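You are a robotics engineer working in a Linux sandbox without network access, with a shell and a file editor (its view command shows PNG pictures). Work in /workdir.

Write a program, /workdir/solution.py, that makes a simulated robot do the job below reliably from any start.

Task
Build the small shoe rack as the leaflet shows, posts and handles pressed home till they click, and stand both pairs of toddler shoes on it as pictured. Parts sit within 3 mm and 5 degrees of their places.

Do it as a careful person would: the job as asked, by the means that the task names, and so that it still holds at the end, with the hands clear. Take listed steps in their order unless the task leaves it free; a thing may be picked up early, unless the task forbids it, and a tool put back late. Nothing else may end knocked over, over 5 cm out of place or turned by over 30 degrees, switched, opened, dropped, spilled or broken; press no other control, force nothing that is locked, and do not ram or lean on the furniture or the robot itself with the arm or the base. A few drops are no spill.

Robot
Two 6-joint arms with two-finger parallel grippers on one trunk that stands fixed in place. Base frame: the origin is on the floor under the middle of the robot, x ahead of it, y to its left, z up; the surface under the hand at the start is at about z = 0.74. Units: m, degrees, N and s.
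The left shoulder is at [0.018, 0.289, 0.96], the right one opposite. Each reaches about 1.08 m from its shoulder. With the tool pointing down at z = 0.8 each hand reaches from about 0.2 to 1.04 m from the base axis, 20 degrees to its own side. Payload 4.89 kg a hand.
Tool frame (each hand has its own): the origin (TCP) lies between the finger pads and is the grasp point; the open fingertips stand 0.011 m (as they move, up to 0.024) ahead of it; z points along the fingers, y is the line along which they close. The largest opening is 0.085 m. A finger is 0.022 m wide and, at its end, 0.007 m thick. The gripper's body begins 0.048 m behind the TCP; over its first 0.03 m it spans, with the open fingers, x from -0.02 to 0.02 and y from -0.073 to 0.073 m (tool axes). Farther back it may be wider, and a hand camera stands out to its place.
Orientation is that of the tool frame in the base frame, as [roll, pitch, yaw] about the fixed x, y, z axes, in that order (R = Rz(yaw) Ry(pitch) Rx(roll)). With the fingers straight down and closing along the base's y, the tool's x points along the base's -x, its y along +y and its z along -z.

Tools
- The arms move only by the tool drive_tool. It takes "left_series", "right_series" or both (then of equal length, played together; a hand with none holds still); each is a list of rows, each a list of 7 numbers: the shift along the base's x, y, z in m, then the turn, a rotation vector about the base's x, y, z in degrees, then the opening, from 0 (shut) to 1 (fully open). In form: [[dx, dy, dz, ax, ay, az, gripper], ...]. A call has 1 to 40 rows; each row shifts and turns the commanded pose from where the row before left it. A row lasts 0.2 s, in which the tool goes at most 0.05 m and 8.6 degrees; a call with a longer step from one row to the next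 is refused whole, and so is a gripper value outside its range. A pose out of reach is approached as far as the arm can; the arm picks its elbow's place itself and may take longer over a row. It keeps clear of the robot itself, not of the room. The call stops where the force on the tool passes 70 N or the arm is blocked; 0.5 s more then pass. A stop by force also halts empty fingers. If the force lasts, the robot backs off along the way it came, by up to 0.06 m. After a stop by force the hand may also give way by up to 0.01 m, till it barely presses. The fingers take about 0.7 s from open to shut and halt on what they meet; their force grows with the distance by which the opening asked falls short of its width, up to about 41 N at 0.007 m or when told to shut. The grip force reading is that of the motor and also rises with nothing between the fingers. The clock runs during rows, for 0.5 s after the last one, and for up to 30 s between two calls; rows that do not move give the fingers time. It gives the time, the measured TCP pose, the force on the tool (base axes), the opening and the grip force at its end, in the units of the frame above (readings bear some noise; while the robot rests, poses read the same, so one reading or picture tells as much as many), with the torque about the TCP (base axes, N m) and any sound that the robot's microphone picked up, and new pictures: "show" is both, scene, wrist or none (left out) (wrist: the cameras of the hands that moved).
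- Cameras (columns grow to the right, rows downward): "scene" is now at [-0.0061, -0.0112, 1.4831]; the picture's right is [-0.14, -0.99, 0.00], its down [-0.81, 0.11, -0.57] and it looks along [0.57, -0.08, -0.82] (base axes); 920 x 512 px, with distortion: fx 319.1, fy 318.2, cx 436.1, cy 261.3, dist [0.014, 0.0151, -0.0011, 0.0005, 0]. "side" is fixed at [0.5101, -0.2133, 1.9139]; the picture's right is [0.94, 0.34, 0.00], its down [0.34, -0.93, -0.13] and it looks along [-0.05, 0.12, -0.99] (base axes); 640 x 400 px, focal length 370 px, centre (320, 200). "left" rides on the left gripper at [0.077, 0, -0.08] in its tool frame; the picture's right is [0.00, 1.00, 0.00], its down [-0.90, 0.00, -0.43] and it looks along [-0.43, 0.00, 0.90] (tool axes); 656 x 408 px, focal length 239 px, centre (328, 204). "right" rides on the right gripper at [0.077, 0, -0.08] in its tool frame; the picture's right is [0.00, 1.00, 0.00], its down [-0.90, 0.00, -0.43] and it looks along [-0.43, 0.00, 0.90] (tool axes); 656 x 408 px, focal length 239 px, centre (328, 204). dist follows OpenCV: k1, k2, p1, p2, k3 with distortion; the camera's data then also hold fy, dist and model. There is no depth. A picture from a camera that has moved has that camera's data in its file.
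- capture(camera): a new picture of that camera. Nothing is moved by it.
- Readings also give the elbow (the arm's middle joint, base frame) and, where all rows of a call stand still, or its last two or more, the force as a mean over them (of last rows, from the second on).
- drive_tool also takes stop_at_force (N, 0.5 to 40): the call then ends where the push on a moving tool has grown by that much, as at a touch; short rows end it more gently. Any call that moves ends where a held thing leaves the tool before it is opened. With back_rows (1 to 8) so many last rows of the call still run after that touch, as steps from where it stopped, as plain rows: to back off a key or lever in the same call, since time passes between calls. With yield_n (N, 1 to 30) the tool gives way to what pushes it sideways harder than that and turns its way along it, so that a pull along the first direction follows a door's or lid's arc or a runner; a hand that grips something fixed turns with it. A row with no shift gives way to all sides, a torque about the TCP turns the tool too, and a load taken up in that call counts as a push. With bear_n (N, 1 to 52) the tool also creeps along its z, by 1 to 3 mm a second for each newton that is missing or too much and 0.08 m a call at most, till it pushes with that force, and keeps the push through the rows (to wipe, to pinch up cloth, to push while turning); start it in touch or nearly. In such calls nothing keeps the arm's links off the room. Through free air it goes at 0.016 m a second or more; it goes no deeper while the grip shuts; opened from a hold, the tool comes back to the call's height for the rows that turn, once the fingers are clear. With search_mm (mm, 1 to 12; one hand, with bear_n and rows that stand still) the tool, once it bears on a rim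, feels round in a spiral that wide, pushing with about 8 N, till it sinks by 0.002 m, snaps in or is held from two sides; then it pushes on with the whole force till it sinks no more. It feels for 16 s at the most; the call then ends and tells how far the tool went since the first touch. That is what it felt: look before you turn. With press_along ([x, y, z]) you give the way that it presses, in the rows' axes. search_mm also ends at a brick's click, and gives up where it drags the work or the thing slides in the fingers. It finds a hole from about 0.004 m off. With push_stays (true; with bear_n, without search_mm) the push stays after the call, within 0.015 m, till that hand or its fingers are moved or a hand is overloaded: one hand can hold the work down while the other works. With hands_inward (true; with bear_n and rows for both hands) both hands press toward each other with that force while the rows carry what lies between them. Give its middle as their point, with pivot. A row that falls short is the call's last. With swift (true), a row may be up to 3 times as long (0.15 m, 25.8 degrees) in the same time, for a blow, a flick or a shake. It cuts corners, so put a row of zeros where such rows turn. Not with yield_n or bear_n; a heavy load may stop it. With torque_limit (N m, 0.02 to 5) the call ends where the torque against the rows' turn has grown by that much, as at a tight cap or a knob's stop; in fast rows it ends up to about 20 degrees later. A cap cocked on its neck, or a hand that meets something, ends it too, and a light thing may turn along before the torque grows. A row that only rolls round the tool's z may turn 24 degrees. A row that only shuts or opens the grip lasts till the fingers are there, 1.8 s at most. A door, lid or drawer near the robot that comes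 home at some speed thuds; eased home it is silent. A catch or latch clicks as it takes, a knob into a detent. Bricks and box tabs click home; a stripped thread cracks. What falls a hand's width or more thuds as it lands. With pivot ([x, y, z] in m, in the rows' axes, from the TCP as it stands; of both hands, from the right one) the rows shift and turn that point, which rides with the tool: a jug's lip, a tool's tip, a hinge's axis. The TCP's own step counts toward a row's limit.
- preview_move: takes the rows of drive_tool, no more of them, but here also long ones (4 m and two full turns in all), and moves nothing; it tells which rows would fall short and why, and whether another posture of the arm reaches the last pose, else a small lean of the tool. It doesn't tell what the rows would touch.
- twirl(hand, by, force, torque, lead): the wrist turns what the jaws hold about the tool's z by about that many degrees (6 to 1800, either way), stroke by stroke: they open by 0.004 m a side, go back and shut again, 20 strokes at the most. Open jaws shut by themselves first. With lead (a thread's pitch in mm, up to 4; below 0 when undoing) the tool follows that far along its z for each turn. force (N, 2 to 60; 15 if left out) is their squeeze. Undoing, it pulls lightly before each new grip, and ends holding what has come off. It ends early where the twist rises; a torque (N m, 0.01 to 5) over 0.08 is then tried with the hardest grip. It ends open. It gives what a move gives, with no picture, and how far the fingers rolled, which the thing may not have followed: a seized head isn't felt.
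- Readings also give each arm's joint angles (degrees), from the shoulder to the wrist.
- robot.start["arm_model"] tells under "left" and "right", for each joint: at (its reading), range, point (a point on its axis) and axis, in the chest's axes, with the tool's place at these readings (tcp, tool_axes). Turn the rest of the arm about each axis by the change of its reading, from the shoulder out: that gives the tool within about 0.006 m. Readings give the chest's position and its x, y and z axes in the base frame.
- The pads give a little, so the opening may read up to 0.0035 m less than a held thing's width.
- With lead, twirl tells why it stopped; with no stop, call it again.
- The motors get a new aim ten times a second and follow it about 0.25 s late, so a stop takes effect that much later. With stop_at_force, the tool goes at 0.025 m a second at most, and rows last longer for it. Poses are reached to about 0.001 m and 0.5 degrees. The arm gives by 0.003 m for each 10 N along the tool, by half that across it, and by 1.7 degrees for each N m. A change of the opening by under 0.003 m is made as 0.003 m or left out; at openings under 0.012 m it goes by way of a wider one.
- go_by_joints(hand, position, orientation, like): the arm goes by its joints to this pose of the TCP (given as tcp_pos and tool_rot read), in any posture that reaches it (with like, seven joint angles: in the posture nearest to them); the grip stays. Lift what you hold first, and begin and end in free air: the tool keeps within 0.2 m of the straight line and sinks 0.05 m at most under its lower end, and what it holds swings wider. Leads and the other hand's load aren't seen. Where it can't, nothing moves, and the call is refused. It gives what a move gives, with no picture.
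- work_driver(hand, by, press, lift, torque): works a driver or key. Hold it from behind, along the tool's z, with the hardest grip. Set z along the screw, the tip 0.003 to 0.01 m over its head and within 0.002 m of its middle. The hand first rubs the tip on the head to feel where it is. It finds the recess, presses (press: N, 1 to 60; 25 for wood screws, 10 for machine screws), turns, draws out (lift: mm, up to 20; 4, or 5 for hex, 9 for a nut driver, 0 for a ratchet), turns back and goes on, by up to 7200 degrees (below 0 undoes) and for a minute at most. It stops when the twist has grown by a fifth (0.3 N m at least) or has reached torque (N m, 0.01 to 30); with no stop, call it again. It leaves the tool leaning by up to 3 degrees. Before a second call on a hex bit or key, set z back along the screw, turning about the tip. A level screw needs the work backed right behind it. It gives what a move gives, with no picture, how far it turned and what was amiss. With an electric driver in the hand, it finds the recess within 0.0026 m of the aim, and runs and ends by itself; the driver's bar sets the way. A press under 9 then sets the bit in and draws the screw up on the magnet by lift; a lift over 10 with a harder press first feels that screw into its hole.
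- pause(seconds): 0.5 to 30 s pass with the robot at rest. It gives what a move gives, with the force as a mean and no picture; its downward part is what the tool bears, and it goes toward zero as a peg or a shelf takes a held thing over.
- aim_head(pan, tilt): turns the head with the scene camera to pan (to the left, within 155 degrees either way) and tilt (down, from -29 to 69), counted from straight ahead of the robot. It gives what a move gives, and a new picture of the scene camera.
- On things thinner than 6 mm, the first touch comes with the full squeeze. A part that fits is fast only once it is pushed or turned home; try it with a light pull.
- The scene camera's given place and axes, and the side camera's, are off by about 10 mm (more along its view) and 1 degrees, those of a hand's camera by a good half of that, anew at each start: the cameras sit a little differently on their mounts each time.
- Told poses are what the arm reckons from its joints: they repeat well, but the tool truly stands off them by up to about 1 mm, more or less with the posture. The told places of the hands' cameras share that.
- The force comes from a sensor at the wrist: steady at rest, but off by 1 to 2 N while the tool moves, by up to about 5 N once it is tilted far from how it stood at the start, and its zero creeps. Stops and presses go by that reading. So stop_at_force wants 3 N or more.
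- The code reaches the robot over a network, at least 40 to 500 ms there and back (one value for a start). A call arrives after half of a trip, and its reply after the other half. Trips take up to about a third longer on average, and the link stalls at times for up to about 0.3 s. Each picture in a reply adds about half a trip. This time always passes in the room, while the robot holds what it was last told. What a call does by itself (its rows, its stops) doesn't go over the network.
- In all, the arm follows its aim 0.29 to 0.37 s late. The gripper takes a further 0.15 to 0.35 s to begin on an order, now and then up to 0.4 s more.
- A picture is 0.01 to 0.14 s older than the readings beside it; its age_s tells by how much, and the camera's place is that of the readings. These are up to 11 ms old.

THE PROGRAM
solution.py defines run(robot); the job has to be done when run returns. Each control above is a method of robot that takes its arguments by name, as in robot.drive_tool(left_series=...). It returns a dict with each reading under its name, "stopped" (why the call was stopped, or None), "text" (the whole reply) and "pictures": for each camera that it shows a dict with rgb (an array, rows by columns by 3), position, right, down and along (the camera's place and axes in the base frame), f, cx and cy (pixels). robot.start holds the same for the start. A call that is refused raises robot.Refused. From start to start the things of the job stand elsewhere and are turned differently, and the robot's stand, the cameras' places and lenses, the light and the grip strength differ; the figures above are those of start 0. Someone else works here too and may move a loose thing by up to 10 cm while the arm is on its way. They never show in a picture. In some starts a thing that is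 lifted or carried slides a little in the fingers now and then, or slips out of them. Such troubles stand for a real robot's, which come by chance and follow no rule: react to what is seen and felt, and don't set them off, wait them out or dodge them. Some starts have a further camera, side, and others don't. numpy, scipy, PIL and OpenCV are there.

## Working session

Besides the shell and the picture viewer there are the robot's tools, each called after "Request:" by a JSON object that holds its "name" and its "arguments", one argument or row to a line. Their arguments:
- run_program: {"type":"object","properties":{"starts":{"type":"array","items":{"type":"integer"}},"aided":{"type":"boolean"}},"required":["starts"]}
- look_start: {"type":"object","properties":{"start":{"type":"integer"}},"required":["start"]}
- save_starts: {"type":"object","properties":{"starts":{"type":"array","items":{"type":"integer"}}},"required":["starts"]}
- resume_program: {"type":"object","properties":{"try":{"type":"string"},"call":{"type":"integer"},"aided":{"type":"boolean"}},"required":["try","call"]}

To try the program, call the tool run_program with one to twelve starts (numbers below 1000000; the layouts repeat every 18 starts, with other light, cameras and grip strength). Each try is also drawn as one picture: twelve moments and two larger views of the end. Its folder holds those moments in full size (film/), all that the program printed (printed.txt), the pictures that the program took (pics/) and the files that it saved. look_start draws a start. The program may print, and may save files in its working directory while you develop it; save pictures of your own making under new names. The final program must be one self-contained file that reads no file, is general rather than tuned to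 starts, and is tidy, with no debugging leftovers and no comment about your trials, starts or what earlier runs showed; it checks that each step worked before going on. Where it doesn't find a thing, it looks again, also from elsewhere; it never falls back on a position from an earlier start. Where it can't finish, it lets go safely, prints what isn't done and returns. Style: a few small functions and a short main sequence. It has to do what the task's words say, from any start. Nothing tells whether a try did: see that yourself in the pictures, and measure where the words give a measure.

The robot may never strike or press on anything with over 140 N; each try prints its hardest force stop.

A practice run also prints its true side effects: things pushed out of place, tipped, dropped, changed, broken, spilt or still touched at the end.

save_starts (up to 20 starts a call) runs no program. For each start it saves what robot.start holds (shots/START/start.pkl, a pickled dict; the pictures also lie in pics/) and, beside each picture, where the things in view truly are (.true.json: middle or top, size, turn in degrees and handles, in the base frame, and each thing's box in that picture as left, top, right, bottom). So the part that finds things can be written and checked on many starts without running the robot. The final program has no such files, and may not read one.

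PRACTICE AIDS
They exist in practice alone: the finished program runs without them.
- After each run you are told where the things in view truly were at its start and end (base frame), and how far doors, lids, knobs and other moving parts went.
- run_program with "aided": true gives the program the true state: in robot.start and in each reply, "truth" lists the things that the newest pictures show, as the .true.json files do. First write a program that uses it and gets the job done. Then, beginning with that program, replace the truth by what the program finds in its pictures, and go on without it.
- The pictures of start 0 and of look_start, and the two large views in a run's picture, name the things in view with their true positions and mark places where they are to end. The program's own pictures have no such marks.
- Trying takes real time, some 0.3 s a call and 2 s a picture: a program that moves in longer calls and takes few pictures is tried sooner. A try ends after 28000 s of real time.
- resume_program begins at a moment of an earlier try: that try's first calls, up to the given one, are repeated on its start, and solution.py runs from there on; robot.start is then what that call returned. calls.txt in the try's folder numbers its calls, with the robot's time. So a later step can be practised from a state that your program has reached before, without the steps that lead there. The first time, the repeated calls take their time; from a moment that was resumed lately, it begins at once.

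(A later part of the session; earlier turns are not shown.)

```bash
cd /workdir; ls; wc -l src/*.py; cat dev/mk.sh; cat src/a_shapes.py
```

```text
dev
pics
runs
shots
solution.py
src
src_012
src_013
start0
v
  254 src/a_shapes.py
  282 src/b_vision.py
   99 src/c_arm.py
  456 src/d_bench.py
  239 src/e_steps.py
 1330 total
cd /workdir; cat src/a_shapes.py src/b_vision.py src/c_arm.py src/d_bench.py src/e_steps.py "$@" > solution.py; python3 -c "import solution" ; rm -f log.txt; wc -l solution.py
"""Builds the small shoe rack as its leaflet shows and stands both pairs of shoes on it.

Poses are 4 x 4 matrices in the base frame (m, degrees); shapes are given in mm. A part's own
frame has x along its length, y along the line on which the fingers close, and z up.
"""
from contextlib import suppress
from dataclasses import dataclass, replace
from functools import cache
from itertools import cycle, permutations, product

import cv2
import numpy as np
from numpy.linalg import inv, norm
from scipy.spatial import ConvexHull, KDTree
from scipy.spatial.transform import Rotation


# ---------------------------------------------------------------- frames

def frame(x=0, y=0, z=0, rx=0, ry=0, rz=0):
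    T = np.eye(4)
    if rx or ry or rz:
        T[:3, :3] = Rotation.from_euler('xyz', [rx, ry, rz], degrees=True).as_matrix()
    T[:3, 3] = x, y, z
    return T


def mm(x=0, y=0, z=0, **turns):
    return frame(x / 1000, y / 1000, z / 1000, **turns)


def twist(shift, turn):
    T = frame(*shift)
    T[:3, :3] = Rotation.from_rotvec(turn, degrees=True).as_matrix()
    return T


def turn_of(T):
    return Rotation.from_matrix(T[:3, :3]).as_rotvec(degrees=True)


def apply(T, points):
    return np.asarray(points) @ T[:3, :3].T + T[:3, 3]


def angle(a, b):
    return np.degrees(np.arctan2(norm(np.cross(a, b)), np.dot(a, b)))


def heading(T):
    return np.degrees(np.arctan2(T[1, 0], T[0, 0]))


def wrap(degrees):
    return (degrees + 180) % 360 - 180


def up(T, height):
    return frame(z=height) @ T


def back(T, distance):
    return T @ frame(z=-distance)


UP = np.array([0, 0, 1.0])
DOWN = frame(ry=180)


# ---------------------------------------------------------------- shapes

class Piece:
    """A convex piece of one colour. A piece without a colour only hides what is behind it."""

    def __init__(self, colour, corners):
        self.colour, self.corners = colour, np.array(corners) / 1000
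        hull = ConvexHull(self.corners)
        self.planes = np.unique(hull.equations.round(6), axis=0)
        skin = np.vstack([np.linspace(a, b, int(norm(a - b) / 0.003) + 2)
                          for a, b in self.corners[hull.simplices[:, :2]]])
        self.skin = skin[np.unique((skin / 0.004).round(), axis=0, return_index=True)[1]]

    def moved(self, T):
        return Piece(self.colour, 1000 * apply(T, self.corners))

    def gap(self, points):
        """How far the nearest of the points stays outside; below 0 if one is inside."""
        return (points @ self.planes[:, :3].T + self.planes[:, 3]).max(1).min(initial=1)


class Shape:
    """Convex pieces. Coloured points within the telling ones are the marks by which it is found."""

    def __init__(self, pieces, telling=None, soft=False):
        self.pieces, self.soft, self.skin = pieces, soft, np.vstack([piece.skin for piece in pieces])
        self.bounds = np.array(list(product(*zip(self.skin.min(0) - 0.001, self.skin.max(0) + 0.001))))
        self.middle = self.bounds.mean(0)
        marks = [(p.colour, point) for p in telling or pieces if p.colour
                 for point in p.skin + np.clip((p.corners.mean(0) - p.skin) / 2, -0.003, 0.003)]
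        self.marks = marks[::len(marks) // 70 + 1]


class Thing:
    """A shape at a pose; the pose is None while the thing is lost."""

    def __init__(self, shape, pose=None, kind=None):
        self.shape, self.pose, self.kind = shape, pose, kind

    def skin(self):
        return apply(self.pose, self.shape.skin)

    def middle(self):
        return apply(self.pose, self.shape.middle)


def box(colour, xs, ys, zs):
    return Piece(colour, list(product(xs, ys, zs)))


def tube(colour, a, b, radius, chamfer=0):
    _, u, v = np.linalg.svd([np.subtract(b, a)])[2]
    turns = np.linspace(0, 2 * np.pi, 24, endpoint=False)[:, None]
    rim = 1.005 * (np.cos(turns) * u + np.sin(turns) * v)
    inward = np.subtract(b, a) * chamfer / norm(np.subtract(b, a))
    return Piece(colour, np.vstack([a + rim * (radius - chamfer), a + inward + rim * radius,
                                    b + rim * (radius - chamfer), b - inward + rim * radius]))


def tier_pieces():
    sockets = [tube('blue', (x, y, 0), (x, y, 34), 13.5) for x in (-60, 60) for y in (-165, 165)]
    beams = [box('blue', (-46.4, 46.4), (y - 12.8, y + 12.8), (9.3, 26.8)) for y in (-165, 165)]
    rods = [tube('white', (x, -156, 18.5), (x, 156, 18.5), 5.5) for x in range(-60, 61, 30)]
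    return sockets + beams + rods


def rail_pieces():
    """Two sockets and a rib under a beam; on it six teeth, two pegs and, toward +y, the wall."""
    sockets = [tube('blue', (x, 0, 0), (x, 0, 20), 13) for x in (-60, 60)]
    pegs = [tube('blue', (x, 0, 38), (x, 0, 45.5), 3) for x in (-45, 45)]
    teeth = [box('blue', np.clip((x - 8.3, x + 8.3), -73.5, 73.5), (-13, 7), (25, 37.5))
             for x in range(-75, 76, 30)]
    return sockets + pegs + teeth + [box('blue', (-46, 46), (-1.5, 1.5), (8, 21)),
                                     box('blue', (-73.5, 73.5), (-13, 13), (20.4, 25.3)),
                                     box('blue', (-73.5, 73.5), (6.7, 13), (25, 38.3))]


def handle_pieces():
    half = [(-61.7, 0, 8), (-61.7, 0, 27), (-59.7, 0, 34.5), (-54.2, 0, 40), (-46.7, 0, 42)]
    bow = half + [(-x, y, z) for x, y, z in half[::-1]]
    return [box('blue', (-73.5, 73.5), (-12.3, 12.3), (0, 8))] + [
        tube('white', a, b, 6) for a, b in zip(bow, bow[1:])]


# Cuts through a left shoe from heel to toe: x; the sole's bottom, top, left and right;
# the upper's left and right at half height; its top's x, z, left and right.
SHOE_CUTS = [(-67.1, 4.8, 16.8, 4.4, -4.2, 5.5, -6.2, -61.3, 52.2, 4.6, -3.9),
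             (-61.6, 3.7, 16.1, 13.8, -13.0, 13.7, -12.7, -58.7, 48.8, 12.5, -11.5),
             (-50.4, 2.0, 14.9, 19.0, -18.4, 18.1, -16.9, -47.4, 40.7, 17.3, -16.2),
             (-23.8, 3.3, 16.5, 20.8, -17.4, 19.0, -18.2, -24.1, 39.6, 17.4, -16.8),
             (-5.4, 3.9, 15.2, 23.2, -17.3, 20.4, -15.7, -1.4, 50.1, 12.8, -10.8),
             (12.6, 2.8, 13.1, 27.1, -22.5, 22.7, -18.7, 14.7, 45.5, 10.4, -9.0),
             (29.2, 2.6, 14.5, 28.9, -27.6, 22.8, -21.6, 30.3, 36.0, 9.5, -10.7),
             (43.7, 3.8, 14.5, 25.6, -27.2, 19.9, -21.8, 48.6, 32.1, 9.3, -8.0),
             (56.6, 5.8, 17.1, 18.0, -22.0, 12.8, -15.8, 60.8, 29.7, 3.0, -4.7),
             (66.7, 7.2, 19.0, 5.9, -8.1, 2.0, -8.9, 57.7, 24.6, 1.0, -6.0)]
SHOE_TONGUE = [(-22, 15, 66), (-24, 19, 38), (8, 18, 28), (30, 9, 32), (28, 8, 35), (0, 10, 53)]
SHOE_STRIPE = [(30, 7, 20), (30, 7, 37), (62, 7, 31), (67, 7, 21)]


def shoe_shape(colour, side):
    sole, upper, collar = [], [], []
    for x, z0, z1, left, right, mid_left, mid_right, top_x, z, top_left, top_right in SHOE_CUTS:
        x1 = x * 0.985
        sole.append([(x, y * side, h) for y in (left, right) for h in (z0, z1)])
        collar.append([(top_x, y * side, h) for y in (top_left, top_right) for h in (z, z + 5)])
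        upper.append([(x1, y * side, z1) for y in (left - 1, right + 1)] + collar[-1][::2] + [
            (0.7 * x1 + 0.3 * top_x, y * side, 0.45 * z1 + 0.55 * z) for y in (mid_left, mid_right)])
    pieces = [Piece(tint, a + b) for tint, cuts in (('white', sole), (colour, upper), (None, collar[:4]))
              for a, b in zip(cuts, cuts[1:])]
    pieces += [Piece(None, [(x, y * s, z) for x, y, z in trim for s in (-1, 1)])
               for trim in ([SHOE_TONGUE, SHOE_STRIPE] if colour == 'pink' else [SHOE_TONGUE])]
    return Shape(pieces, [box(colour, (12, 56), (-20, 20), (16, 26)), box(colour, (-62, 0), (-18, 18), (20, 24)),
                          box('white', (-18, 2), (-10, 10), (52, 58))], soft=True)


@cache
def hand_shape(opening):
    """The gripper in its tool frame, open by so many mm: two pads, their links, body and camera."""
    gap, tip = opening / 2, 24 - 13 * (opening / 85) ** 2.5
    pad = [(x, gap + y, tip + z) for x in (-11, 11) for y, z in ((0, 0), (7, 0), (0, -38), (13, -38))]
    link = [(x, gap + y, tip + z) for x in (-13, 13) for y, z in ((4, -38), (15, -38), (32, -47))]
    link += [(x, y, -90) for x in (-20, 20) for y in (2, 68)]
    return Shape([Piece(None, np.multiply(corners, (1, s, 1))) for corners in (pad, link) for s in (-1, 1)] + [
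        box(None, (-20, 20), (-30, 30), (-75, -55)), box(None, (-43, 43), (-43, 43), (-250, -78)),
        box(None, (60, 105), (-25, 25), (-140, -85))])


# ---------------------------------------------------------------- the parts and their places

@dataclass(eq=False)
class Kind:
    name: str
    shape: Shape
    rests: list            # the ways in which it stands or lies
    twins: list            # the turns that leave it as it was
    grips: list            # tool poses in its frame, each with its width there
    spare: float           # how much wider than that the fingers open
    leans: tuple = ()      # tilts from which it falls upright
    clicks: bool = False   # it is pressed home
    shoe: str = ''         # the colour of its pair


def grips(width, x, y, z, shifts=(0,), pitches=(0,), rolls=(0,), short=0):
    return [(mm(x + shift, y, z, rx=roll) @ frame(ry=pitch) @ mm(z=short, rz=turn) @ DOWN, width / 1000)
            for shift, pitch, roll, turn in product(shifts, pitches, rolls, (0, 180))]


def turns(rx=(0,), ry=(0,), rz=(0,)):
    return [frame(rz=c) @ frame(rx=a, ry=b) for a, b, c in product(rx, ry, rz)]


def shoe_kind(colour, side):
    return Kind(f'{"left" if side > 0 else "right"} {colour} shoe', shoe_shape(colour, side),
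                turns(rx=(0, 102, -102)), turns(),
                grips(38, -18, 2 * side, 41, pitches=(0, 12, -12, 25, -25))
                + grips(38, 25, 0, 20, rolls=(90, -90), short=12), 0.022, (25, 30, 36), shoe=colour)


TIER = Shape(tier_pieces())
RING = Shape([tube(None, (0, 0, 0), (0, 0, 12), 14.5)])
STANDS = Shape([box(None, (x - 8, x + 8), (-21, 21), (0, 9)) for x in (-105, 105)])
LEAFLET = Shape([box('white', (115, 200), (-350, 350), (-10, 200))])
POST = Kind('post', Shape([tube('white', (-62.5, 0, 0), (62.5, 0, 0), 8, 1.3)]),
            turns(ry=(-90, 0)), turns(rx=range(0, 360, 30)),
            grips(16, 55.5, 0, 0, pitches=(90,))[:1] + grips(16, 45, 0, 0, pitches=(45, 30, 60))
            + grips(16, -42, 0, 0, pitches=(-30, -40), short=19) + grips(16, 0, 0, 0, (0, 25, -25, 50, -50)),
            0.02, clicks=True)
RAIL = Kind('end rail', Shape(rail_pieces()), turns(rx=(0, 90, -90)), turns(),
            grips(26, 0, 0, 36, (0, 30, -30), (0, 20, -20))
            + grips(30, 0, 0, 23, (15, -15), rolls=(90, -90), short=16), 0.018, (16, 20, 24))
ROD = Kind('rod', Shape([tube('white', (-171, 0, 0), (171, 0, 0), 5.5, 0.8)]),
           turns(), turns(rx=(0, 15, -15, 30, -30), rz=(0, 180)),
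           grips(11, 0, 0, 14, (0, 35, -35, 70, -70, 105, -105, 135, -135)), 0.017)
HANDLE = Kind('handle', Shape(handle_pieces()), turns(rx=(0, 102.2)), turns(rz=(0, 180)),
              grips(12, 0, 0, 47, (0, 25, -25), (0, 20, -20))
              + grips(12, 0, 0, 42, (0, 25, -25), rolls=(95, 82)), 0.015, (20, 25, 30, 36), clicks=True)
SHOES = [shoe_kind(colour, side) for colour in ('pink', 'teal') for side in (1, -1)]

# The leaflet's steps: each part's pose in the frame of the rack, whose long side runs along y.
PLACES = ([(POST, mm(x, y, 74.5, ry=-90)) for y in (165, -165) for x in (60, -60)]
          + [(RAIL, mm(0, -165, 117, rz=180)), (RAIL, mm(0, 165, 117))]
          + [(ROD, mm(x, 0, 148, rz=90)) for x in (60, 30, 0, -30, -60)]
          + [(HANDLE, mm(0, y, 155.3)) for y in (-165, 165)]
          + [(shoe, mm(1.2, y, 153.5)) for shoe, y in zip(SHOES, (107.7, 41.5, -41.5, -107.7))])
```

```bash
cd /workdir; cat src/d_bench.py
```

```text
# ---------------------------------------------------------------- what is on the table

class Failure(Exception):
    """The job can't go on."""


@dataclass
class Move:
    """One way of carrying or pushing a part: the tool's poses are given in the part's frame."""
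    cost: float
    arm: Arm
    number: int               # which of the part's grips it uses
    take: np.ndarray
    opening: float
    width: float              # 0 for a push
    grip: np.ndarray
    goal: np.ndarray = None   # the part's pose when it is let go
    rest: np.ndarray = None   # where it comes to rest, if this is only a stop on its way


class Bench:
    """The arms, and all that is known of the things before them."""

    def __init__(self, robot):
        self.arms = [Arm(robot, 'left'), Arm(robot, 'right')]
        self.arm = self.arms[1]
        self.rack = Thing(TIER)
        self.parts = [Thing(kind.shape, kind=kind) for kind, _ in PLACES]
        self.shoes = []                     # those that stand on the rack
        self.holders = []                   # the rings and stands that parts came in
        self.failed = []                    # the grips that went wrong in the present step
        self.origin = np.array([0.5, 0, 0.75])   # the tier's first place; till it is seen, a near one
        self.area, self.wall, self.shifts = None, np.inf, cycle((0, 0.03, -0.03))

    def others(self, *but):
        things = [self.rack, *self.parts, *self.shoes, *self.holders]
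        return [thing for thing in things if thing.pose is not None and thing not in but]

    def obstacles(self, *but):
        return np.vstack([thing.skin() for thing in self.others(*but)])

    def tick_off(self, part, place):
        self.parts.remove(part)
        if part.kind.shoe:
            self.shoes.append(part)
        else:
            self.rack.shape = Shape(self.rack.shape.pieces + [p.moved(place) for p in part.shape.pieces])

    def berth(self, side):
        """Where the hand on this side waits while the other one works."""
        return frame(0.3, min(0.42, self.wall - 0.25) if side > 0 else -0.55, 1.25) @ DOWN


def room(bench, arm, T, pieces, obstacles):
    """The least gap between pieces that ride on the tool, or the wrist, and the things around."""
    near = apply(inv(T), obstacles)
    near = near[(abs(near[:, 1]) < 0.1) & (abs(near[:, 0]) < 0.26) & (near[:, 2] < 0.14)]
    corners, joints = apply(T, np.vstack([piece.corners for piece in pieces])), arm.wrist(T)[1]
    return min(*(piece.gap(near) for piece in pieces), bench.wall - corners[:, 1].max(),
               corners[:, 2].min() - bench.origin[2] + 0.004, joints[:, 2].min() - bench.origin[2] - 0.07,
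               bench.wall - joints[:, 1].max() - 0.07,
               min(norm(obstacles[::5] - joint, axis=1).min() for joint in joints) - 0.06)


def allowed(bench, T):
    """A tool pose drawn in to the arm's reach, and lowered till the wrist clears the wall shelf."""
    T = bench.arm.within_reach(T)
    joints = bench.arm.wrist(T)[1] - bench.origin
    return up(T, min(0.564 - max(joints @ (0.5, 0, 1)), 0))


def load(arm, part, in_hand):
    """The pieces that ride on the tool: the hand, and a box round the part that it holds."""
    return hand_shape(round(1000 * arm.width)).pieces + (
        [Piece(None, 1000 * apply(in_hand, part.shape.bounds))] if part else [])


def use(bench, arm):
    if arm is not bench.arm:
        park(bench)
        bench.arm = arm
    return arm


def park(bench):
    arm = bench.arm
    arm.opening = 0.085
    top = allowed(bench, up(arm.pose, 1.1 - arm.pose[2, 3]))
    arm.move(top if top[2, 3] > arm.pose[2, 3] else arm.pose, bench.berth(arm.side))


def travel(bench, goal, part=None, via=()):
    """Rises just enough to pass over all things, goes across and comes down to the goal."""
    arm, path, obstacles = bench.arm, [], bench.obstacles(part)
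    pieces = load(arm, part, part and inv(arm.pose) @ part.pose)
    pieces += hand_shape(round(1000 * arm.opening)).pieces[:4]
    stops = [arm.pose, *via, goal]
    for a, b in zip(stops, stops[1:]):
        for z in max(a[2, 3], b[2, 3]) + np.arange(0, 0.3, 0.012):
            leg = [allowed(bench, up(T, z - T[2, 3])) for T in (a, b)]
            if all(room(bench, arm, T, pieces, obstacles) > 0.012 for T in arm.between(*leg, 0.4)) or z > 1.12:
                break
        path += leg
    path = [b for a, b in zip([arm.pose, *path], [*path, allowed(bench, goal)]) if not np.allclose(a, b, atol=1e-4)]
    carry(arm, part, lambda: arm.move(*path))


def carry(arm, part, motion):
    """Runs a motion of the arm, and keeps the pose of the part that it holds up to date."""
    in_hand = part and inv(arm.pose) @ part.pose
    try:
        motion()
    finally:
        if part:
            part.pose = arm.pose @ in_hand if arm.holds() else None
    if part and not arm.holds():
        raise Mishap(f'the {part.kind.name} slipped out')


def look_at(bench, thing, yaw=0):
    """A picture from above, with the whole thing in it."""
    skin, arm = thing.skin(), bench.arm
    length = np.ptp(apply(frame(rz=-yaw), skin)[:, 0])
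    x, y, _ = thing.middle()
    T = frame(x, y, skin[:, 2].max() + max(0.11, 0.85 * length), rz=yaw) @ frame(x=-0.015) @ DOWN
    T[1, 3] -= max(arm.wrist(T)[1][:, 1].max() + 0.085 - bench.wall, 0)
    travel(bench, T)
    return arm.look()


# ---------------------------------------------------------------- finding things

SEEN = 0.6


def confirm(bench, views, thing):
    """Corrects a thing's pose from the pictures, and tells whether it is still about there."""
    trial = Thing(thing.shape, thing.pose, thing.kind)
    found = settle(views, trial, bench.others(thing)) > SEEN
    if found:
        thing.pose = trial.pose
    return found


def ways_to_rest(kind):
    """How a part may be found: as it is laid out, toppled, on things, on the top tier, or leaning."""
    laid_out = [(rest, 0.0075 * (kind is ROD)) for rest in kind.rests[:2 if kind is HANDLE else 1]]
    slopes = turns(ry=np.arange(0, 72, 1.1 / np.ptp(kind.shape.bounds))[1:])
    leaning = [(slope @ rest, 0) for slope, rest in product(slopes, kind.rests) if abs(rest[2, 0]) < 0.5]
    level = [product(kind.rests, levels) for levels in ([0], [0.012, 0.024, 0.036], [0.1535])]
    return [[lying(kind.shape, *way) for way in ways] for ways in (laid_out, *level, leaning)]


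def nudged(thing):
    """Poses a little off that of a thing: a rod's along its length, others' turned about the middle."""
    if thing.kind is ROD:
        return [thing.pose @ mm(x=shift) for shift in (-24, -9, 9, 24)]
    middle = frame(*thing.shape.middle)
    return [thing.pose @ middle @ twist(0 * UP, turn) @ inv(middle) for turn in np.kron([[1], [-1]], np.diag([14, 8, 10]))]


def search(bench, views, lost, stages, least):
    """Finds one of some lost parts that look alike; the earlier stages' rests are preferred."""
    kind, others, best = lost[0].kind, bench.others(), (0, 0, None)
    clues = {view: view.clues(others + [Thing(LEAFLET, frame(*bench.origin))]) for view in views}

    def better(kind, pose, margin):
        trial = Thing(kind.shape, pose, kind)
        score, fill = settle(views, trial, others), filling(clues, trial)
        return (score + fill / 4, score, trial) if fill > 0.2 and score + fill / 4 > best[0] + margin else best

    for rests in stages:
        earlier, poses = best, guesses(clues, kind.shape, rests, bench.origin - (0.34, 0.6, 0), (114, 308))
        for alike, pose in product({part.kind: 0 for part in lost}, poses):
            best = better(alike, pose, 0.02 * (best is earlier))
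    start = None
    while best[2] is not start and (best[1] < 0.85 or kind is ROD):
        start = best[2]
        for pose in nudged(start):
            best = better(start.kind, pose, 0.005 if kind is ROD else 0.02)
    if best[1] > least:
        next(part for part in lost if part.kind is best[2].kind).pose = best[2].pose
    return best[1] > least


def search_all(bench, views):
    """Finds first the lost parts that are plain to see as they are laid out, then the others."""
    groups = [ROD], [RAIL], [HANDLE], SHOES[:2], SHOES[2:], [POST]
    for (stages, least), alike in product(((1, 0.8), (None, 0.65)), groups):
        while lost := [part for part in bench.parts if part.kind in alike and part.pose is None]:
            if not search(bench, views, lost, ways_to_rest(alike[0])[:stages], least):
                break
    for colour in ('pink', 'teal'):
        tell_apart(bench, views, [part for part in bench.parts if part.kind.shoe == colour])


def tell_apart(bench, views, pair):
    """Makes sure that the two shoes of a pair aren't taken for each other."""
    others, best = bench.others(*pair), 0
    for poses in permutations([shoe.pose for shoe in pair]):
        trials = [Thing(shoe.shape, pose, shoe.kind) for shoe, pose in zip(pair, poses)]
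        score = sum(settle(views, trial, others) + support(views, trial, others, tolerance=1)
                    for trial in trials if trial.pose is not None)
        if score > best:
            best, fitted = score, trials
    for shoe, trial in zip(pair, fitted if best else []):
        shoe.pose = trial.pose


def find_rack(bench, views, corner, size):
    best = SEEN
    for pose in guesses({view: view.clues([]) for view in views}, bench.rack.shape, turns(), corner, size):
        trial = Thing(bench.rack.shape, pose)
        if abs(heading(pose)) < 90 and (score := settle(views, trial, [])) > best:
            bench.rack.pose, best = trial.pose, score
    return best > SEEN


def find_wall(bench, view):
    """The wall begins where the table's wooden top ends on the left."""
    bench.origin = bench.rack.pose[:3, 3].copy()
    grid = frame(*bench.origin - (0.12, 0, 0.012)) @ np.diag([CELL, CELL, 1, 1])
    wooden = view.flatten(view.likeness['wood'], grid, (20, 230)).mean(1) > 0.3
    bench.wall = bench.origin[1] + CELL * np.flatnonzero(wooden).max(initial=0)
    return wooden.any()


def look_around(bench):
    """Pictures of the whole table, from somewhat other places than the last time."""
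    shift, views = next(bench.shifts), []
    for arm in sorted(bench.arms, key=lambda arm: arm is not bench.arm):
        use(bench, arm).opening = 0.085
        for x, y, z in ((-0.16, 0.1, 0.3), (-0.03, 0.2, 0.34), (-0.13, 0.36, 0.3)):
            x, y, z = bench.origin + (x + shift, arm.side * (y - 2 * shift), z)
            travel(bench, frame(x, min(y, bench.wall - 0.24), z) @ DOWN)
            views.append(arm.look())
    return views


def survey(bench, views=(), suspect=None):
    """Checks all that was known and searches for all that is lost, looking again while any is."""
    views = [*views, *look_around(bench)]
    if not confirm(bench, views, bench.rack):
        find_rack(bench, views, bench.origin - (0.2, 0.2, 0), (80, 100))
    doubtful = {part: part.pose for part in bench.parts
                if part.pose is not None and (part is suspect or not confirm(bench, views, part))}
    for part in doubtful:
        part.pose = None
    search_all(bench, views)
    for _ in range(2):
        if any(part.pose is None for part in bench.parts):
            views += look_around(bench)
            search_all(bench, views)
    for part, last_seen in doubtful.items():
        part.pose = last_seen if part.pose is None else part.pose


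def find_tier(bench):
    """Takes an overview, from elsewhere if need be; finds the tier and the wall beside the table."""
    arm = use(bench, bench.arms[0])
    for x, y in ((0.48, 0.1), (0.42, 0.2), (0.5, 0)):
        arm.move(frame(x, y, 1.15) @ DOWN)
        view = arm.look()
        if find_rack(bench, [view], np.array([0.3, -0.4, 0.745]), (150, 200)) and find_wall(bench, view):
            return view
    raise Failure("the rack's bottom tier can't be seen")


def learn_cameras(bench):
    """Looks at the tier from all sides with both hands; gives the overview if all pictures agree."""
    for arm in bench.arms:
        arm.camera = Camera()
    views = [find_tier(bench)]
    for arm in bench.arms:
        use(bench, arm)
        for yaw, lean, distance in ((0, 0, 0.36), (-85, 28, 0.3), (0, 30, 0.3), (85, 28, 0.3)):
            aim = frame(*bench.origin, rz=yaw * arm.side) @ frame(ry=-lean - 11.5) @ frame(z=distance + 0.03, ry=11.5)
            travel(bench, aim @ DOWN @ frame(-0.077, 0, 0.08))
            views.append(arm.look())
    calibrate(views, bench.rack)
    return views[0] if min(support([view], bench.rack, []) for view in views) > SEEN else None


def get_to_know(bench):
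    """Finds the tier, learns on it how the cameras sit, and finds the parts and their holders."""
    overview = learn_cameras(bench) or learn_cameras(bench)
    if not overview:
        raise Failure("the cameras don't agree on where the tier is")
    find_wall(bench, overview)
    survey(bench, [overview])
    covered = bench.obstacles()[:, :2]
    bench.area = covered.min(0), covered.max(0) - (0, 0.08)
    for part, (kind, shape) in product(bench.parts, ((POST, RING), (ROD, STANDS))):
        if part.kind is kind and part.pose is not None:
            bench.holders.append(Thing(shape, frame(*part.middle()[:2], bench.origin[2], rz=heading(part.pose))))


# ---------------------------------------------------------------- choosing a grip

APPROACH, HOVER = 0.05, 0.035


def is_flat(T):
    return T[2, 2] > -0.5


def fingers_height(bench, T, opening):
    """How far the fingertips stay above the table."""
    pads = hand_shape(round(1000 * opening)).pieces[:2]
    return min(apply(T, pad.corners)[:, 2].min() for pad in pads) - bench.origin[2]


def release(bench, T, width):
    """The opening at which a part is let go. Flat fingers give it room to swing upright."""
    return min(width + (np.clip(2 * fingers_height(bench, T, width), 0.006, 0.018) if is_flat(T) else 0.01), 0.085)


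def withdrawn(T):
    """Where the hand draws back to: along the fingers or, so that flat ones drag nothing, level."""
    away = back(T, APPROACH)
    return up(away, T[2, 3] - away[2, 3]) if is_flat(T) else away


def awkwardness(bench, arm, T, opening, obstacles, least=-0.003):
    """The cost of having the hand at a pose and drawing it back from there; infinite if it can't."""
    cost = arm.strain(T)
    if cost == np.inf or apply(T, (0, 0, -0.2))[0] > bench.origin[0] + 0.13:
        return np.inf
    joints = np.vstack([T[:3, 3], arm.wrist(T)[1]])
    if norm(joints[:, :2] - bench.berth(-arm.side)[:2, 3], axis=1).min() < 0.2:
        return np.inf
    hand = hand_shape(round(1000 * opening)).pieces
    gap = min(room(bench, arm, pose, hand, obstacles) for pose in (T, withdrawn(T)))
    crossing = max(0, *-arm.side * joints[:, 1] - 0.25)
    return cost + 20 * crossing + 300 * max(0.004 - gap, 0) if gap > least else np.inf


def ways_to_take(bench, part, pose):
    """For each arm and grip, the easiest way of taking the part as it lies at this pose."""
    kind, obstacles, moves = part.kind, bench.obstacles(part), []
    leans = [mm(z=30, rx=a) @ mm(z=-30) for a in ((0, 10, -10, 20, -20) if kind.shoe else (0,))]
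    for arm, (number, (grip, width)) in product(bench.arms, enumerate(kind.grips)):
        ways = []
        for twin, lean, narrow in product(kind.twins, leans, (0, 0.6)):
            T, opening = pose @ twin @ lean @ grip, width + kind.spare * (1 - narrow)
            if not is_flat(T) and ((sunk := -fingers_height(bench, T, width)) < 0 or abs(T[2, 1]) < 0.2):
                short = max(sunk, 0) / -T[2, 2]
                cost = awkwardness(bench, arm, back(T, short), opening, obstacles, -0.003 * part.shape.soft)
                cost += 15 * abs(grip[0, 3] - kind.grips[0][0][0, 3]) + 0.3 * (arm is not bench.arm)
                cost += narrow + bench.failed.count((arm, number))
                take = back(twin @ lean @ grip, short)
                ways.append(Move(cost, arm, number, take, opening, width, back(grip, short)))
        moves += sorted(ways, key=lambda move: move.cost)[:1]
    return [move for move in moves if move.cost < np.inf]


def ways_to_put(bench, part, takes, goal, obstacles):
    """The moves that bring a part to a goal, the easiest first."""
    moves = []
    for move, twin in product(takes, part.kind.twins):
        T = goal @ twin @ move.grip
        if T[2, 2] < 0:
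            cost = awkwardness(bench, move.arm, T, release(bench, T, move.width), obstacles)
            moves.append(replace(move, cost=move.cost + cost, goal=goal @ twin))
    return sorted((move for move in moves if move.cost < np.inf), key=lambda move: move.cost)


def free_spots(bench, part, rest, obstacles):
    """For each heading, a few spots on the table with room all round the part, with their costs."""
    tree, (low, high), spots = KDTree(obstacles[:, :2]), bench.area, []
    for yaw in range(0, 360, 45):
        outline, found = apply(frame(rz=yaw) @ rest, part.shape.skin[::5])[:, :2], []
        for xy in product(*map(np.arange, low - outline.min(0), high - outline.max(0), (0.015, 0.025))):
            gap = min(tree.query(outline + xy, distance_upper_bound=0.04)[0].min(), 0.04)
            if gap > 0.012:
                found.append((2 * norm(xy - part.middle()[:2]) - 40 * gap, frame(*xy, bench.origin[2], rz=yaw)))
        for _ in range(5):
            spots += sorted(found, key=lambda spot: spot[0])[:1]
            found = [spot for spot in found if norm(spot[1] - spots[-1][1]) > 0.06]
    return spots


def ways_aside(bench, part, pose, rest, leans=()):
    """Moves to free spots, where the part is let go in that rest, or leaning so that it falls into it."""
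    obstacles, takes = bench.obstacles(part), ways_to_take(bench, part, pose)
    spots = free_spots(bench, part, rest, obstacles) if takes else []
    for rolls in [(0,)] + [(a, -a) for a in leans]:
        moves = []
        for (cost, spot), roll in product(spots, rolls):
            leaning, resting = (spot @ lying(part.shape, frame(rx=a) @ rest, 0) for a in (roll, 0))
            moves += [replace(move, cost=move.cost + cost, rest=resting)
                      for move in ways_to_put(bench, part, takes, leaning, obstacles)[:1]]
        yield from sorted(moves, key=lambda move: move.cost)


def direct_move(bench, part, pose, goal):
    moves = ways_to_put(bench, part, ways_to_take(bench, part, pose), goal, bench.obstacles(part))
    return moves[0] if moves else None


def detour(bench, part, pose, goal):
    """A move that sets the part upright where it can be taken for its goal."""
    moves = ways_aside(bench, part, pose, frame(), part.kind.leans)
    return next((move for move in moves if direct_move(bench, part, move.rest, goal)), None)


def longer_detour(bench, part, pose, goal):
    """A move that only turns a toppled part, so that it can then be set upright."""
    rest = max(part.kind.rests, key=lambda rest: rest[2, :3] @ pose[2, :3])
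    moves = {round(heading(move.rest)): move for move in list(ways_aside(bench, part, pose, rest))[::-1]}
    return next((move for move in moves.values() if detour(bench, part, move.rest, goal)), None)


def ways_to_push(bench, part, pose, way):
    """Moves that push a part from its end with the shut fingertips, level and ever farther that way."""
    others, obstacles, skin = bench.others(part), bench.obstacles(part), apply(pose, part.shape.skin)
    line, pads = frame(*skin.mean(0)[:2], skin[:, 2].min() + 0.003, rz=way), Shape(hand_shape(0).pieces[:2])
    moves = []
    for arm, roll, yaw in product(bench.arms, (0, 20, -20, 40, -40), (0, 90, 180, 270)):
        turn = frame(rx=roll) @ frame(z=0.024, rz=yaw) @ DOWN
        reach = apply(inv(line), skin)[:, 0].min() - apply(turn, pads.skin)[:, 0].max()
        take, grip = (inv(pose) @ line @ frame(x) @ lying(pads, turn, 0) for x in (reach - 0.006, reach))
        moves.append(Move(awkwardness(bench, arm, pose @ take, 0, obstacles, 0), arm, -1, take, 0, 0, grip))
    for distance in np.arange(0.015, 0.11, 0.015):
        moved = Thing(part.shape, line @ frame(distance) @ inv(line) @ pose)
        moves = [replace(move, cost=max(move.cost, awkwardness(bench, move.arm, moved.pose @ move.grip, 0, obstacles, 0)),
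                         rest=moved.pose) for move in moves if move.cost < np.inf]
        inside = (bench.area[0] < moved.middle()[:2]).all() and (moved.middle()[:2] < bench.area[1]).all()
        if not (inside and clash(moved, others) < clash(part, others) + 0.002):
            return
        yield from sorted((move for move in moves if move.cost < np.inf), key=lambda move: move.cost)[:1]


def push_free(bench, part, pose, goal):
    """The push that leaves a hemmed-in part where it is easiest to take."""
    def ease(move):
        return move.cost + min((take.cost for take in ways_to_take(bench, part, move.rest)), default=np.inf)

    moves = [move for turn in (0, 180) for move in ways_to_push(bench, part, pose, heading(pose) + turn)]
    return next((move for move in sorted(moves, key=ease) if abs(pose[2, 0]) < 0.4
                 and any(plan(bench, part, move.rest, goal) for plan in (direct_move, detour))), None)


def choose(bench, kind, goal):
    """A part of this kind and its move: first one that lies on the rack, then by the simplest way."""
    parts = [part for part in bench.parts if part.kind is kind and part.pose is not None]
    parts.sort(key=lambda part: norm(part.middle() - goal[:3, 3]))
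    in_the_way = [part for part in parts
                  if (abs(apply(inv(bench.rack.pose), part.skin())[:, :2]) < (0.07, 0.17)).all(1).any()]
    for some in (in_the_way, [part for part in parts if part not in in_the_way]):
        for plan, part in product((direct_move, detour, longer_detour, push_free), some):
            if move := plan(bench, part, part.pose, goal):
                return part, move
    raise Mishap(f'no {kind.name} is ' + ('within grasp' if parts else 'to be seen'))
```

```bash
cd /workdir; cat src/e_steps.py src/c_arm.py
```

```text
# ---------------------------------------------------------------- handling one part

SEATED = 0.006   # a part that stops higher than this above its goal has met a rim


def approach(bench, part, move):
    """Looks at the part from above and brings the hand near it; gives the picture."""
    arm, planned = use(bench, move.arm), part.pose
    arm.opening = 0.085
    far = look_at(bench, part, arm.coordinates(part.pose @ move.take)[6])
    if not confirm(bench, [far], part) or misfit(part.pose, planned, part.shape) > 0.02:
        raise Mishap(f'the {part.kind.name} is no longer where it was')
    arm.opening = move.opening
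    travel(bench, back(part.pose @ move.take, APPROACH))
    return far


def push(bench, part, move):
    arm, shift = move.arm, frame(*(move.rest - part.pose)[:3, 3])
    approach(bench, part, move)
    T = part.pose @ move.take
    arm.feel(back(T, APPROACH - 0.01), T)
    arm.feel(T, shift @ part.pose @ move.grip, force=10)
    part.pose = arm.pose @ inv(move.grip)
    arm.move(part.pose @ move.take, withdrawn(part.pose @ move.take), pace=0.4)


def pick_up(bench, part, move):
    """Looks at the part once more from close by, and takes it."""
    arm, far = move.arm, approach(bench, part, move)
    near = arm.look()
    if not (confirm(bench, [near], part) and confirm(bench, [far, near], part)):
        raise Mishap(f'the {part.kind.name} has moved')
    T = part.pose @ move.take
    arm.feel(back(T, APPROACH - 0.01), T)
    short = apply(inv(arm.pose), T[:3, 3])[2]
    if short > 0.007:
        raise Mishap(f'the fingers met something on their way round the {part.kind.name}')
    if short > 0.0008:
        arm.move(back(arm.pose, 0.001))
    arm.grip(0)
    if abs(arm.width - move.width) > 0.003 + 0.12 * move.width:
        raise Mishap(f'the {part.kind.name} is not between the fingers')
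    part.pose = T @ inv(move.grip)


def see_in_hand(bench, view, part):
    """Corrects the pose of the part in the hand, where it may have slid or sit off its middle."""
    tool, others = view.hand.pose, bench.others(part)
    play = (4, 2, 3, 3, 3, 3) if part.kind.shoe else (0.01 if part.kind is ROD else 4, 1, 1.5, 0.1, 1, 0.2)
    best = 0.45, part.pose
    for shift in (0, 15, -15, 30, -30) if part.kind in (RAIL, HANDLE) else (0,):
        trial = Thing(part.shape, part.pose @ mm(x=shift))
        refine([view], trial, others, play, (10, 6, 4, 2.5), about=tool)
        best = max(best, (support([view], trial, others) - 0.08 * (shift != 0), trial.pose), key=lambda b: b[0])
    part.pose = best[1]


def lower(arm, part, goal, force):
    """Lowers the part till it touches, and tells how far above its goal it stays."""
    T = goal @ inv(part.pose) @ arm.pose
    above = up(T, min(arm.pose[2, 3] - T[2, 3], HOVER - 0.005))
    carry(arm, part, lambda: arm.feel(above, up(T, -0.006), force=force))
    return arm.pose[2, 3] - T[2, 3]


def seat(arm, part, goal):
    """Lowers the part into its place, feeling for the way in; tells whether it went home."""
    kind, arm.heard = part.kind, ''
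    gap = lower(arm, part, goal, 4)
    if kind.shoe:
        return gap < 0.01
    if kind is ROD:
        return gap < 0.002 or lower(arm, part, goal, 10) < 0.0035
    for force in (15, 20):
        if gap > (SEATED if kind.clicks else 0.002):
            gap = lower(arm, part, goal, force)
    if gap > SEATED:
        height = arm.pose[2, 3]
        carry(arm, part, lambda: arm.drive([STILL] * 3, bear_n=12, search_mm=4, press_along=[0, 0, -1]))
        gap -= height - arm.pose[2, 3]
    if gap < SEATED and kind.clicks and 'snap' not in arm.heard:
        carry(arm, part, lambda: arm.drive([[0, 0, -0.0035, 0, 0, 0]] * 4 + [STILL]))
    return gap < SEATED or 'snap' in arm.heard


def let_go(bench):
    arm = bench.arm
    arm.grip(release(bench, arm.pose, arm.width))
    away = allowed(bench, withdrawn(arm.pose))
    rise = [up(away, 0.05)] if angle(-UP, away[:3, 2]) > 45 else []
    arm.move(away, *rise, pace=0.4)


def hover(arm, part, goal):
    """The tool's pose at which the part hangs just above its goal."""
    return up(goal @ inv(part.pose) @ arm.pose, HOVER)


def set_down(bench, part, goal):
    travel(bench, hover(bench.arm, part, goal), part)
    lower(bench.arm, part, up(goal, -0.004), 3)
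    let_go(bench)


def put_in(bench, part, goal):
    """Carries the part to its place, looks at it and the rack once more, and seats it."""
    arm, place = bench.arm, inv(bench.rack.pose) @ goal
    to_corner = bench.rack.pose[:3, :3] @ (-0.11 - place[0, 3], 0.2 * place[1, 3], 0)
    via = [frame(*to_corner) @ hover(arm, part, goal)] if part.kind is POST else []
    for shift in (0, 1.2, -1.2):
        travel(bench, hover(arm, part, bench.rack.pose @ place), part, via)
        view, via = arm.look(), []
        see_in_hand(bench, view, part)
        if not confirm(bench, [view], bench.rack):
            raise Mishap('the rack is no longer where it was')
        if seat(arm, part, bench.rack.pose @ place @ mm(x=shift)):
            part.pose = bench.rack.pose @ place
            return let_go(bench)
        carry(arm, part, lambda: arm.move(up(arm.pose, 0.02), pace=0.3))
    raise Mishap(f"the {part.kind.name} won't go in")


def press_home(bench, part):
    """Presses on top of a part with the shut fingertips, and listens for the click."""
    arm, skin = bench.arm, part.skin()
    T = frame(*part.middle()[:2], skin[:, 2].max() + 0.024) @ DOWN
    arm.opening, arm.heard = 0, ''
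    travel(bench, up(T, 0.02))
    arm.feel(up(T, 0.015), up(T, -0.006))
    arm.drive([STILL] * 10, bear_n=38)
    arm.move(up(arm.pose, APPROACH), pace=0.4)
    return 'snap' in arm.heard


def in_place(bench, part, place, limit):
    """Whether a part is seen within `limit` and 4 degrees of its place."""
    off = [inv(bench.rack.pose @ place @ twin) @ part.pose for twin in part.kind.twins]
    if part.kind in (POST, ROD):
        ends = part.shape.bounds[[0, -1]] * (1, 0, 0)
        return any(norm(apply(T, ends) - ends, axis=1).max() < limit for T in off)
    return any(norm(T[:2, 3]) < limit and abs(T[2, 3]) < 0.005 and norm(turn_of(T)) < 4 for T in off)


def inspect(bench, part):
    """Looks at a part from above; tells whether it and the rack are about where they should be."""
    bench.arm.opening = 0.085
    view = look_at(bench, part)
    return confirm(bench, [view], bench.rack) and confirm(bench, [view], part)


def transfer(bench, part, move):
    """Carries a part to its place or to a stop on its way; if that fails, sets it back."""
    arm, origin = move.arm, part.pose
    try:
        pick_up(bench, part, move)
        origin = part.pose
        if move.rest is None:
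            put_in(bench, part, move.goal)
        else:
            set_down(bench, part, move.goal)
            part.pose = move.rest
    except Mishap:
        bench.failed.append((arm, move.number))
        if arm.holds() and abs(arm.width - move.width) < 0.01:
            set_down(bench, part, origin)
        raise


def bring(bench, part, move, place):
    """Makes one move with a part; tells whether the part now sits at its place."""
    (transfer if move.width else push)(bench, part, move)
    if part.kind.clicks and move.rest is None and 'snap' in move.arm.heard:
        return True
    if not inspect(bench, part):
        raise Mishap(f'the {part.kind.name} is not where it was let go')
    if not in_place(bench, part, place, 0.0023 if part.kind.shoe else 0.004):
        return False
    if not part.kind.clicks or press_home(bench, part):
        return True
    if part.kind is POST:   # it clicks one way up only, though its ends look alike
        part.pose = part.pose @ frame(rz=180)
    return False


# ---------------------------------------------------------------- the job

def fit(bench, kind, place):
    """Gets a part of this kind to its place. After a mishap it looks for all things anew."""
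    bench.failed, part, upset = [], None, False
    for _ in range(12):
        try:
            if upset:
                let_go(bench)
                survey(bench, suspect=part)
            upset, part = False, None
            part, move = choose(bench, kind, bench.rack.pose @ place)
            if bring(bench, part, move, place):
                return bench.tick_off(part, place)
        except Mishap as mishap:
            print(f'{kind.name}: {mishap}; looking again')
            upset = True
    raise Failure(f'the {kind.name} could not be put in its place')


def check_shoes(bench):
    """Looks at each shoe on the rack once more; gives the steps that have to be done again."""
    again = []
    for kind, place in PLACES[-len(SHOES):]:
        shoe = next(shoe for shoe in bench.shoes if shoe.kind is kind)
        use(bench, min(bench.arms, key=lambda arm: arm.stretch(shoe.pose @ DOWN)))
        if not (inspect(bench, shoe) and in_place(bench, shoe, place, 0.003)):
            bench.shoes.remove(shoe)
            bench.parts.append(shoe)
            again.append((kind, place))
    return again


def work_through(bench, todo):
    while todo:
        fit(bench, *todo[0])
        todo.pop(0)


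def run(robot):
    bench, todo = Bench(robot), list(PLACES)
    try:
        get_to_know(bench)
        work_through(bench, todo)
        todo += check_shoes(bench)
        work_through(bench, todo)
    except (Failure, Mishap, robot.Refused) as reason:
        print(f'Stopped: {reason}. Not done:', ', '.join(kind.name for kind, _ in todo))
        with suppress(Mishap):
            let_go(bench)
    with suppress(Mishap):
        park(bench)


# ---------------------------------------------------------------- arms

class Mishap(Exception):
    """A step went wrong; it is worth another try."""


class Arm:
    def __init__(self, robot, name):
        self.robot, self.name, self.side = robot, name, 1 if name == 'left' else -1
        self.shoulder = np.add(robot.start['arm_model'][name]['point'][0], robot.start['chest position'])
        self.camera, self.opening, self.heard = Camera(), 0.085, ''
        self.read(robot.start)

    def read(self, reply):
        self.pose = frame(*reply[self.name + '_tcp_pos'], *reply[self.name + '_tool_rot'])
        self.width = max(reply[self.name + '_width'], 0)
        self.heard += ''.join(line for line in reply['text'].splitlines() if line.startswith('heard'))

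    def wrist(self, T):
        """The arm's heading and its three wrist joints, which stand out sideways from the hand."""
        joint = apply(T, (0, 0, -0.242))
        x, y, _ = joint - self.shoulder
        bearing = np.arctan2(y, x) + self.side * np.arcsin(min(0.134 / np.hypot(x, y), 1))
        across = np.array([-np.sin(bearing), np.cos(bearing), 0])
        link = np.cross(across, T[:3, 2])
        bend = joint + 0.1 * link / (norm(link) + 1e-9)
        return np.degrees(bearing), np.array([joint, bend, bend + 0.134 * self.side * across])

    def stretch(self, T):
        return norm(self.wrist(T)[1][2] - self.shoulder)

    def coordinates(self, T):
        """Position, lean and yaw of a tool pose; the yaw is counted so that the wrist can follow."""
        axis = np.cross(-UP, T[:3, 2])
        lean = axis / (norm(axis) + 1e-12) * angle(-UP, T[:3, 2])
        yaw, bearing = turn_of(twist(0 * UP, -lean) @ T @ DOWN)[2], self.wrist(T)[0]
        return np.r_[T[:3, 3], lean, bearing + wrap(yaw - bearing)]

    def strain(self, T):
        """How awkward a tool pose is for the arm; infinite if it can't be taken."""
        lean = angle(-UP, T[:3, 2])
        if lean > 76 or not 0.2 < (stretch := self.stretch(T)) < 0.775:
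            return np.inf
        yaw = self.coordinates(T)[6]
        if abs(yaw - self.wrist(T)[0]) + lean > 168:
            return np.inf
        return lean / 20 + abs(yaw) / 180 + 20 * max(stretch - 0.73, 0)

    def within_reach(self, T):
        while self.stretch(T) > 0.785:
            way = (self.shoulder - T[:3, 3]) * (1, 1, 0)
            T = frame(*0.005 * way / norm(way)) @ T
        return T

    def between(self, start, goal, pace):
        """The poses of the rows from one pose to another, both included."""
        a, b = self.coordinates(start), self.coordinates(goal)
        count = max(norm((b - a)[:3]) / 0.048, (norm((b - a)[3:6]) + abs(b - a)[6]) / 8.4) / pace
        return [twist(c[:3], c[3:6]) @ frame(rz=c[6]) @ DOWN for c in np.linspace(a, b, int(count) + 2)]

    def drive(self, rows, **options):
        rows = np.c_[rows, np.full(len(rows), self.opening / 0.085)].tolist()
        for i in range(0, len(rows), 40):
            reply = self.robot.drive_tool(**{self.name + '_series': rows[i:i + 40]}, **options)
            self.read(reply)
            if reply['stopped'] and ('left the tool' in reply['stopped'] or not options):
                raise Mishap(reply['stopped'])
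            if reply['stopped']:
                return

    def move(self, *goals, pace=1, **options):
        """Goes through the poses and comes to rest at each."""
        rows = []
        for start, goal in zip([self.pose, *goals], goals):
            poses = self.between(start, goal, pace)
            rows += [[*(b - a)[:3, 3], *turn_of(b @ inv(a))] for a, b in zip(poses, poses[1:])] + [STILL]
        self.drive(rows + [STILL], **options)

    def feel(self, *goals, force=4):
        """Goes slowly toward the poses, the first of which is near, and stops at a touch."""
        if norm((goals[0] - self.pose)[:3, 3]) > 0.03 or norm(turn_of(goals[0] @ inv(self.pose))) > 20:
            raise Mishap(f'the {self.name} arm fell short')
        self.move(*goals, pace=0.1, stop_at_force=force)

    def grip(self, opening):
        self.opening = opening
        self.drive([STILL])

    def holds(self):
        return self.opening == 0 and self.width > 0.005

    def look(self):
        picture = self.robot.capture(camera=self.name)['pictures'][self.name]
        return View(picture, self.camera, Thing(hand_shape(round(1000 * self.width)), self.pose))


STILL = [0] * 6
```

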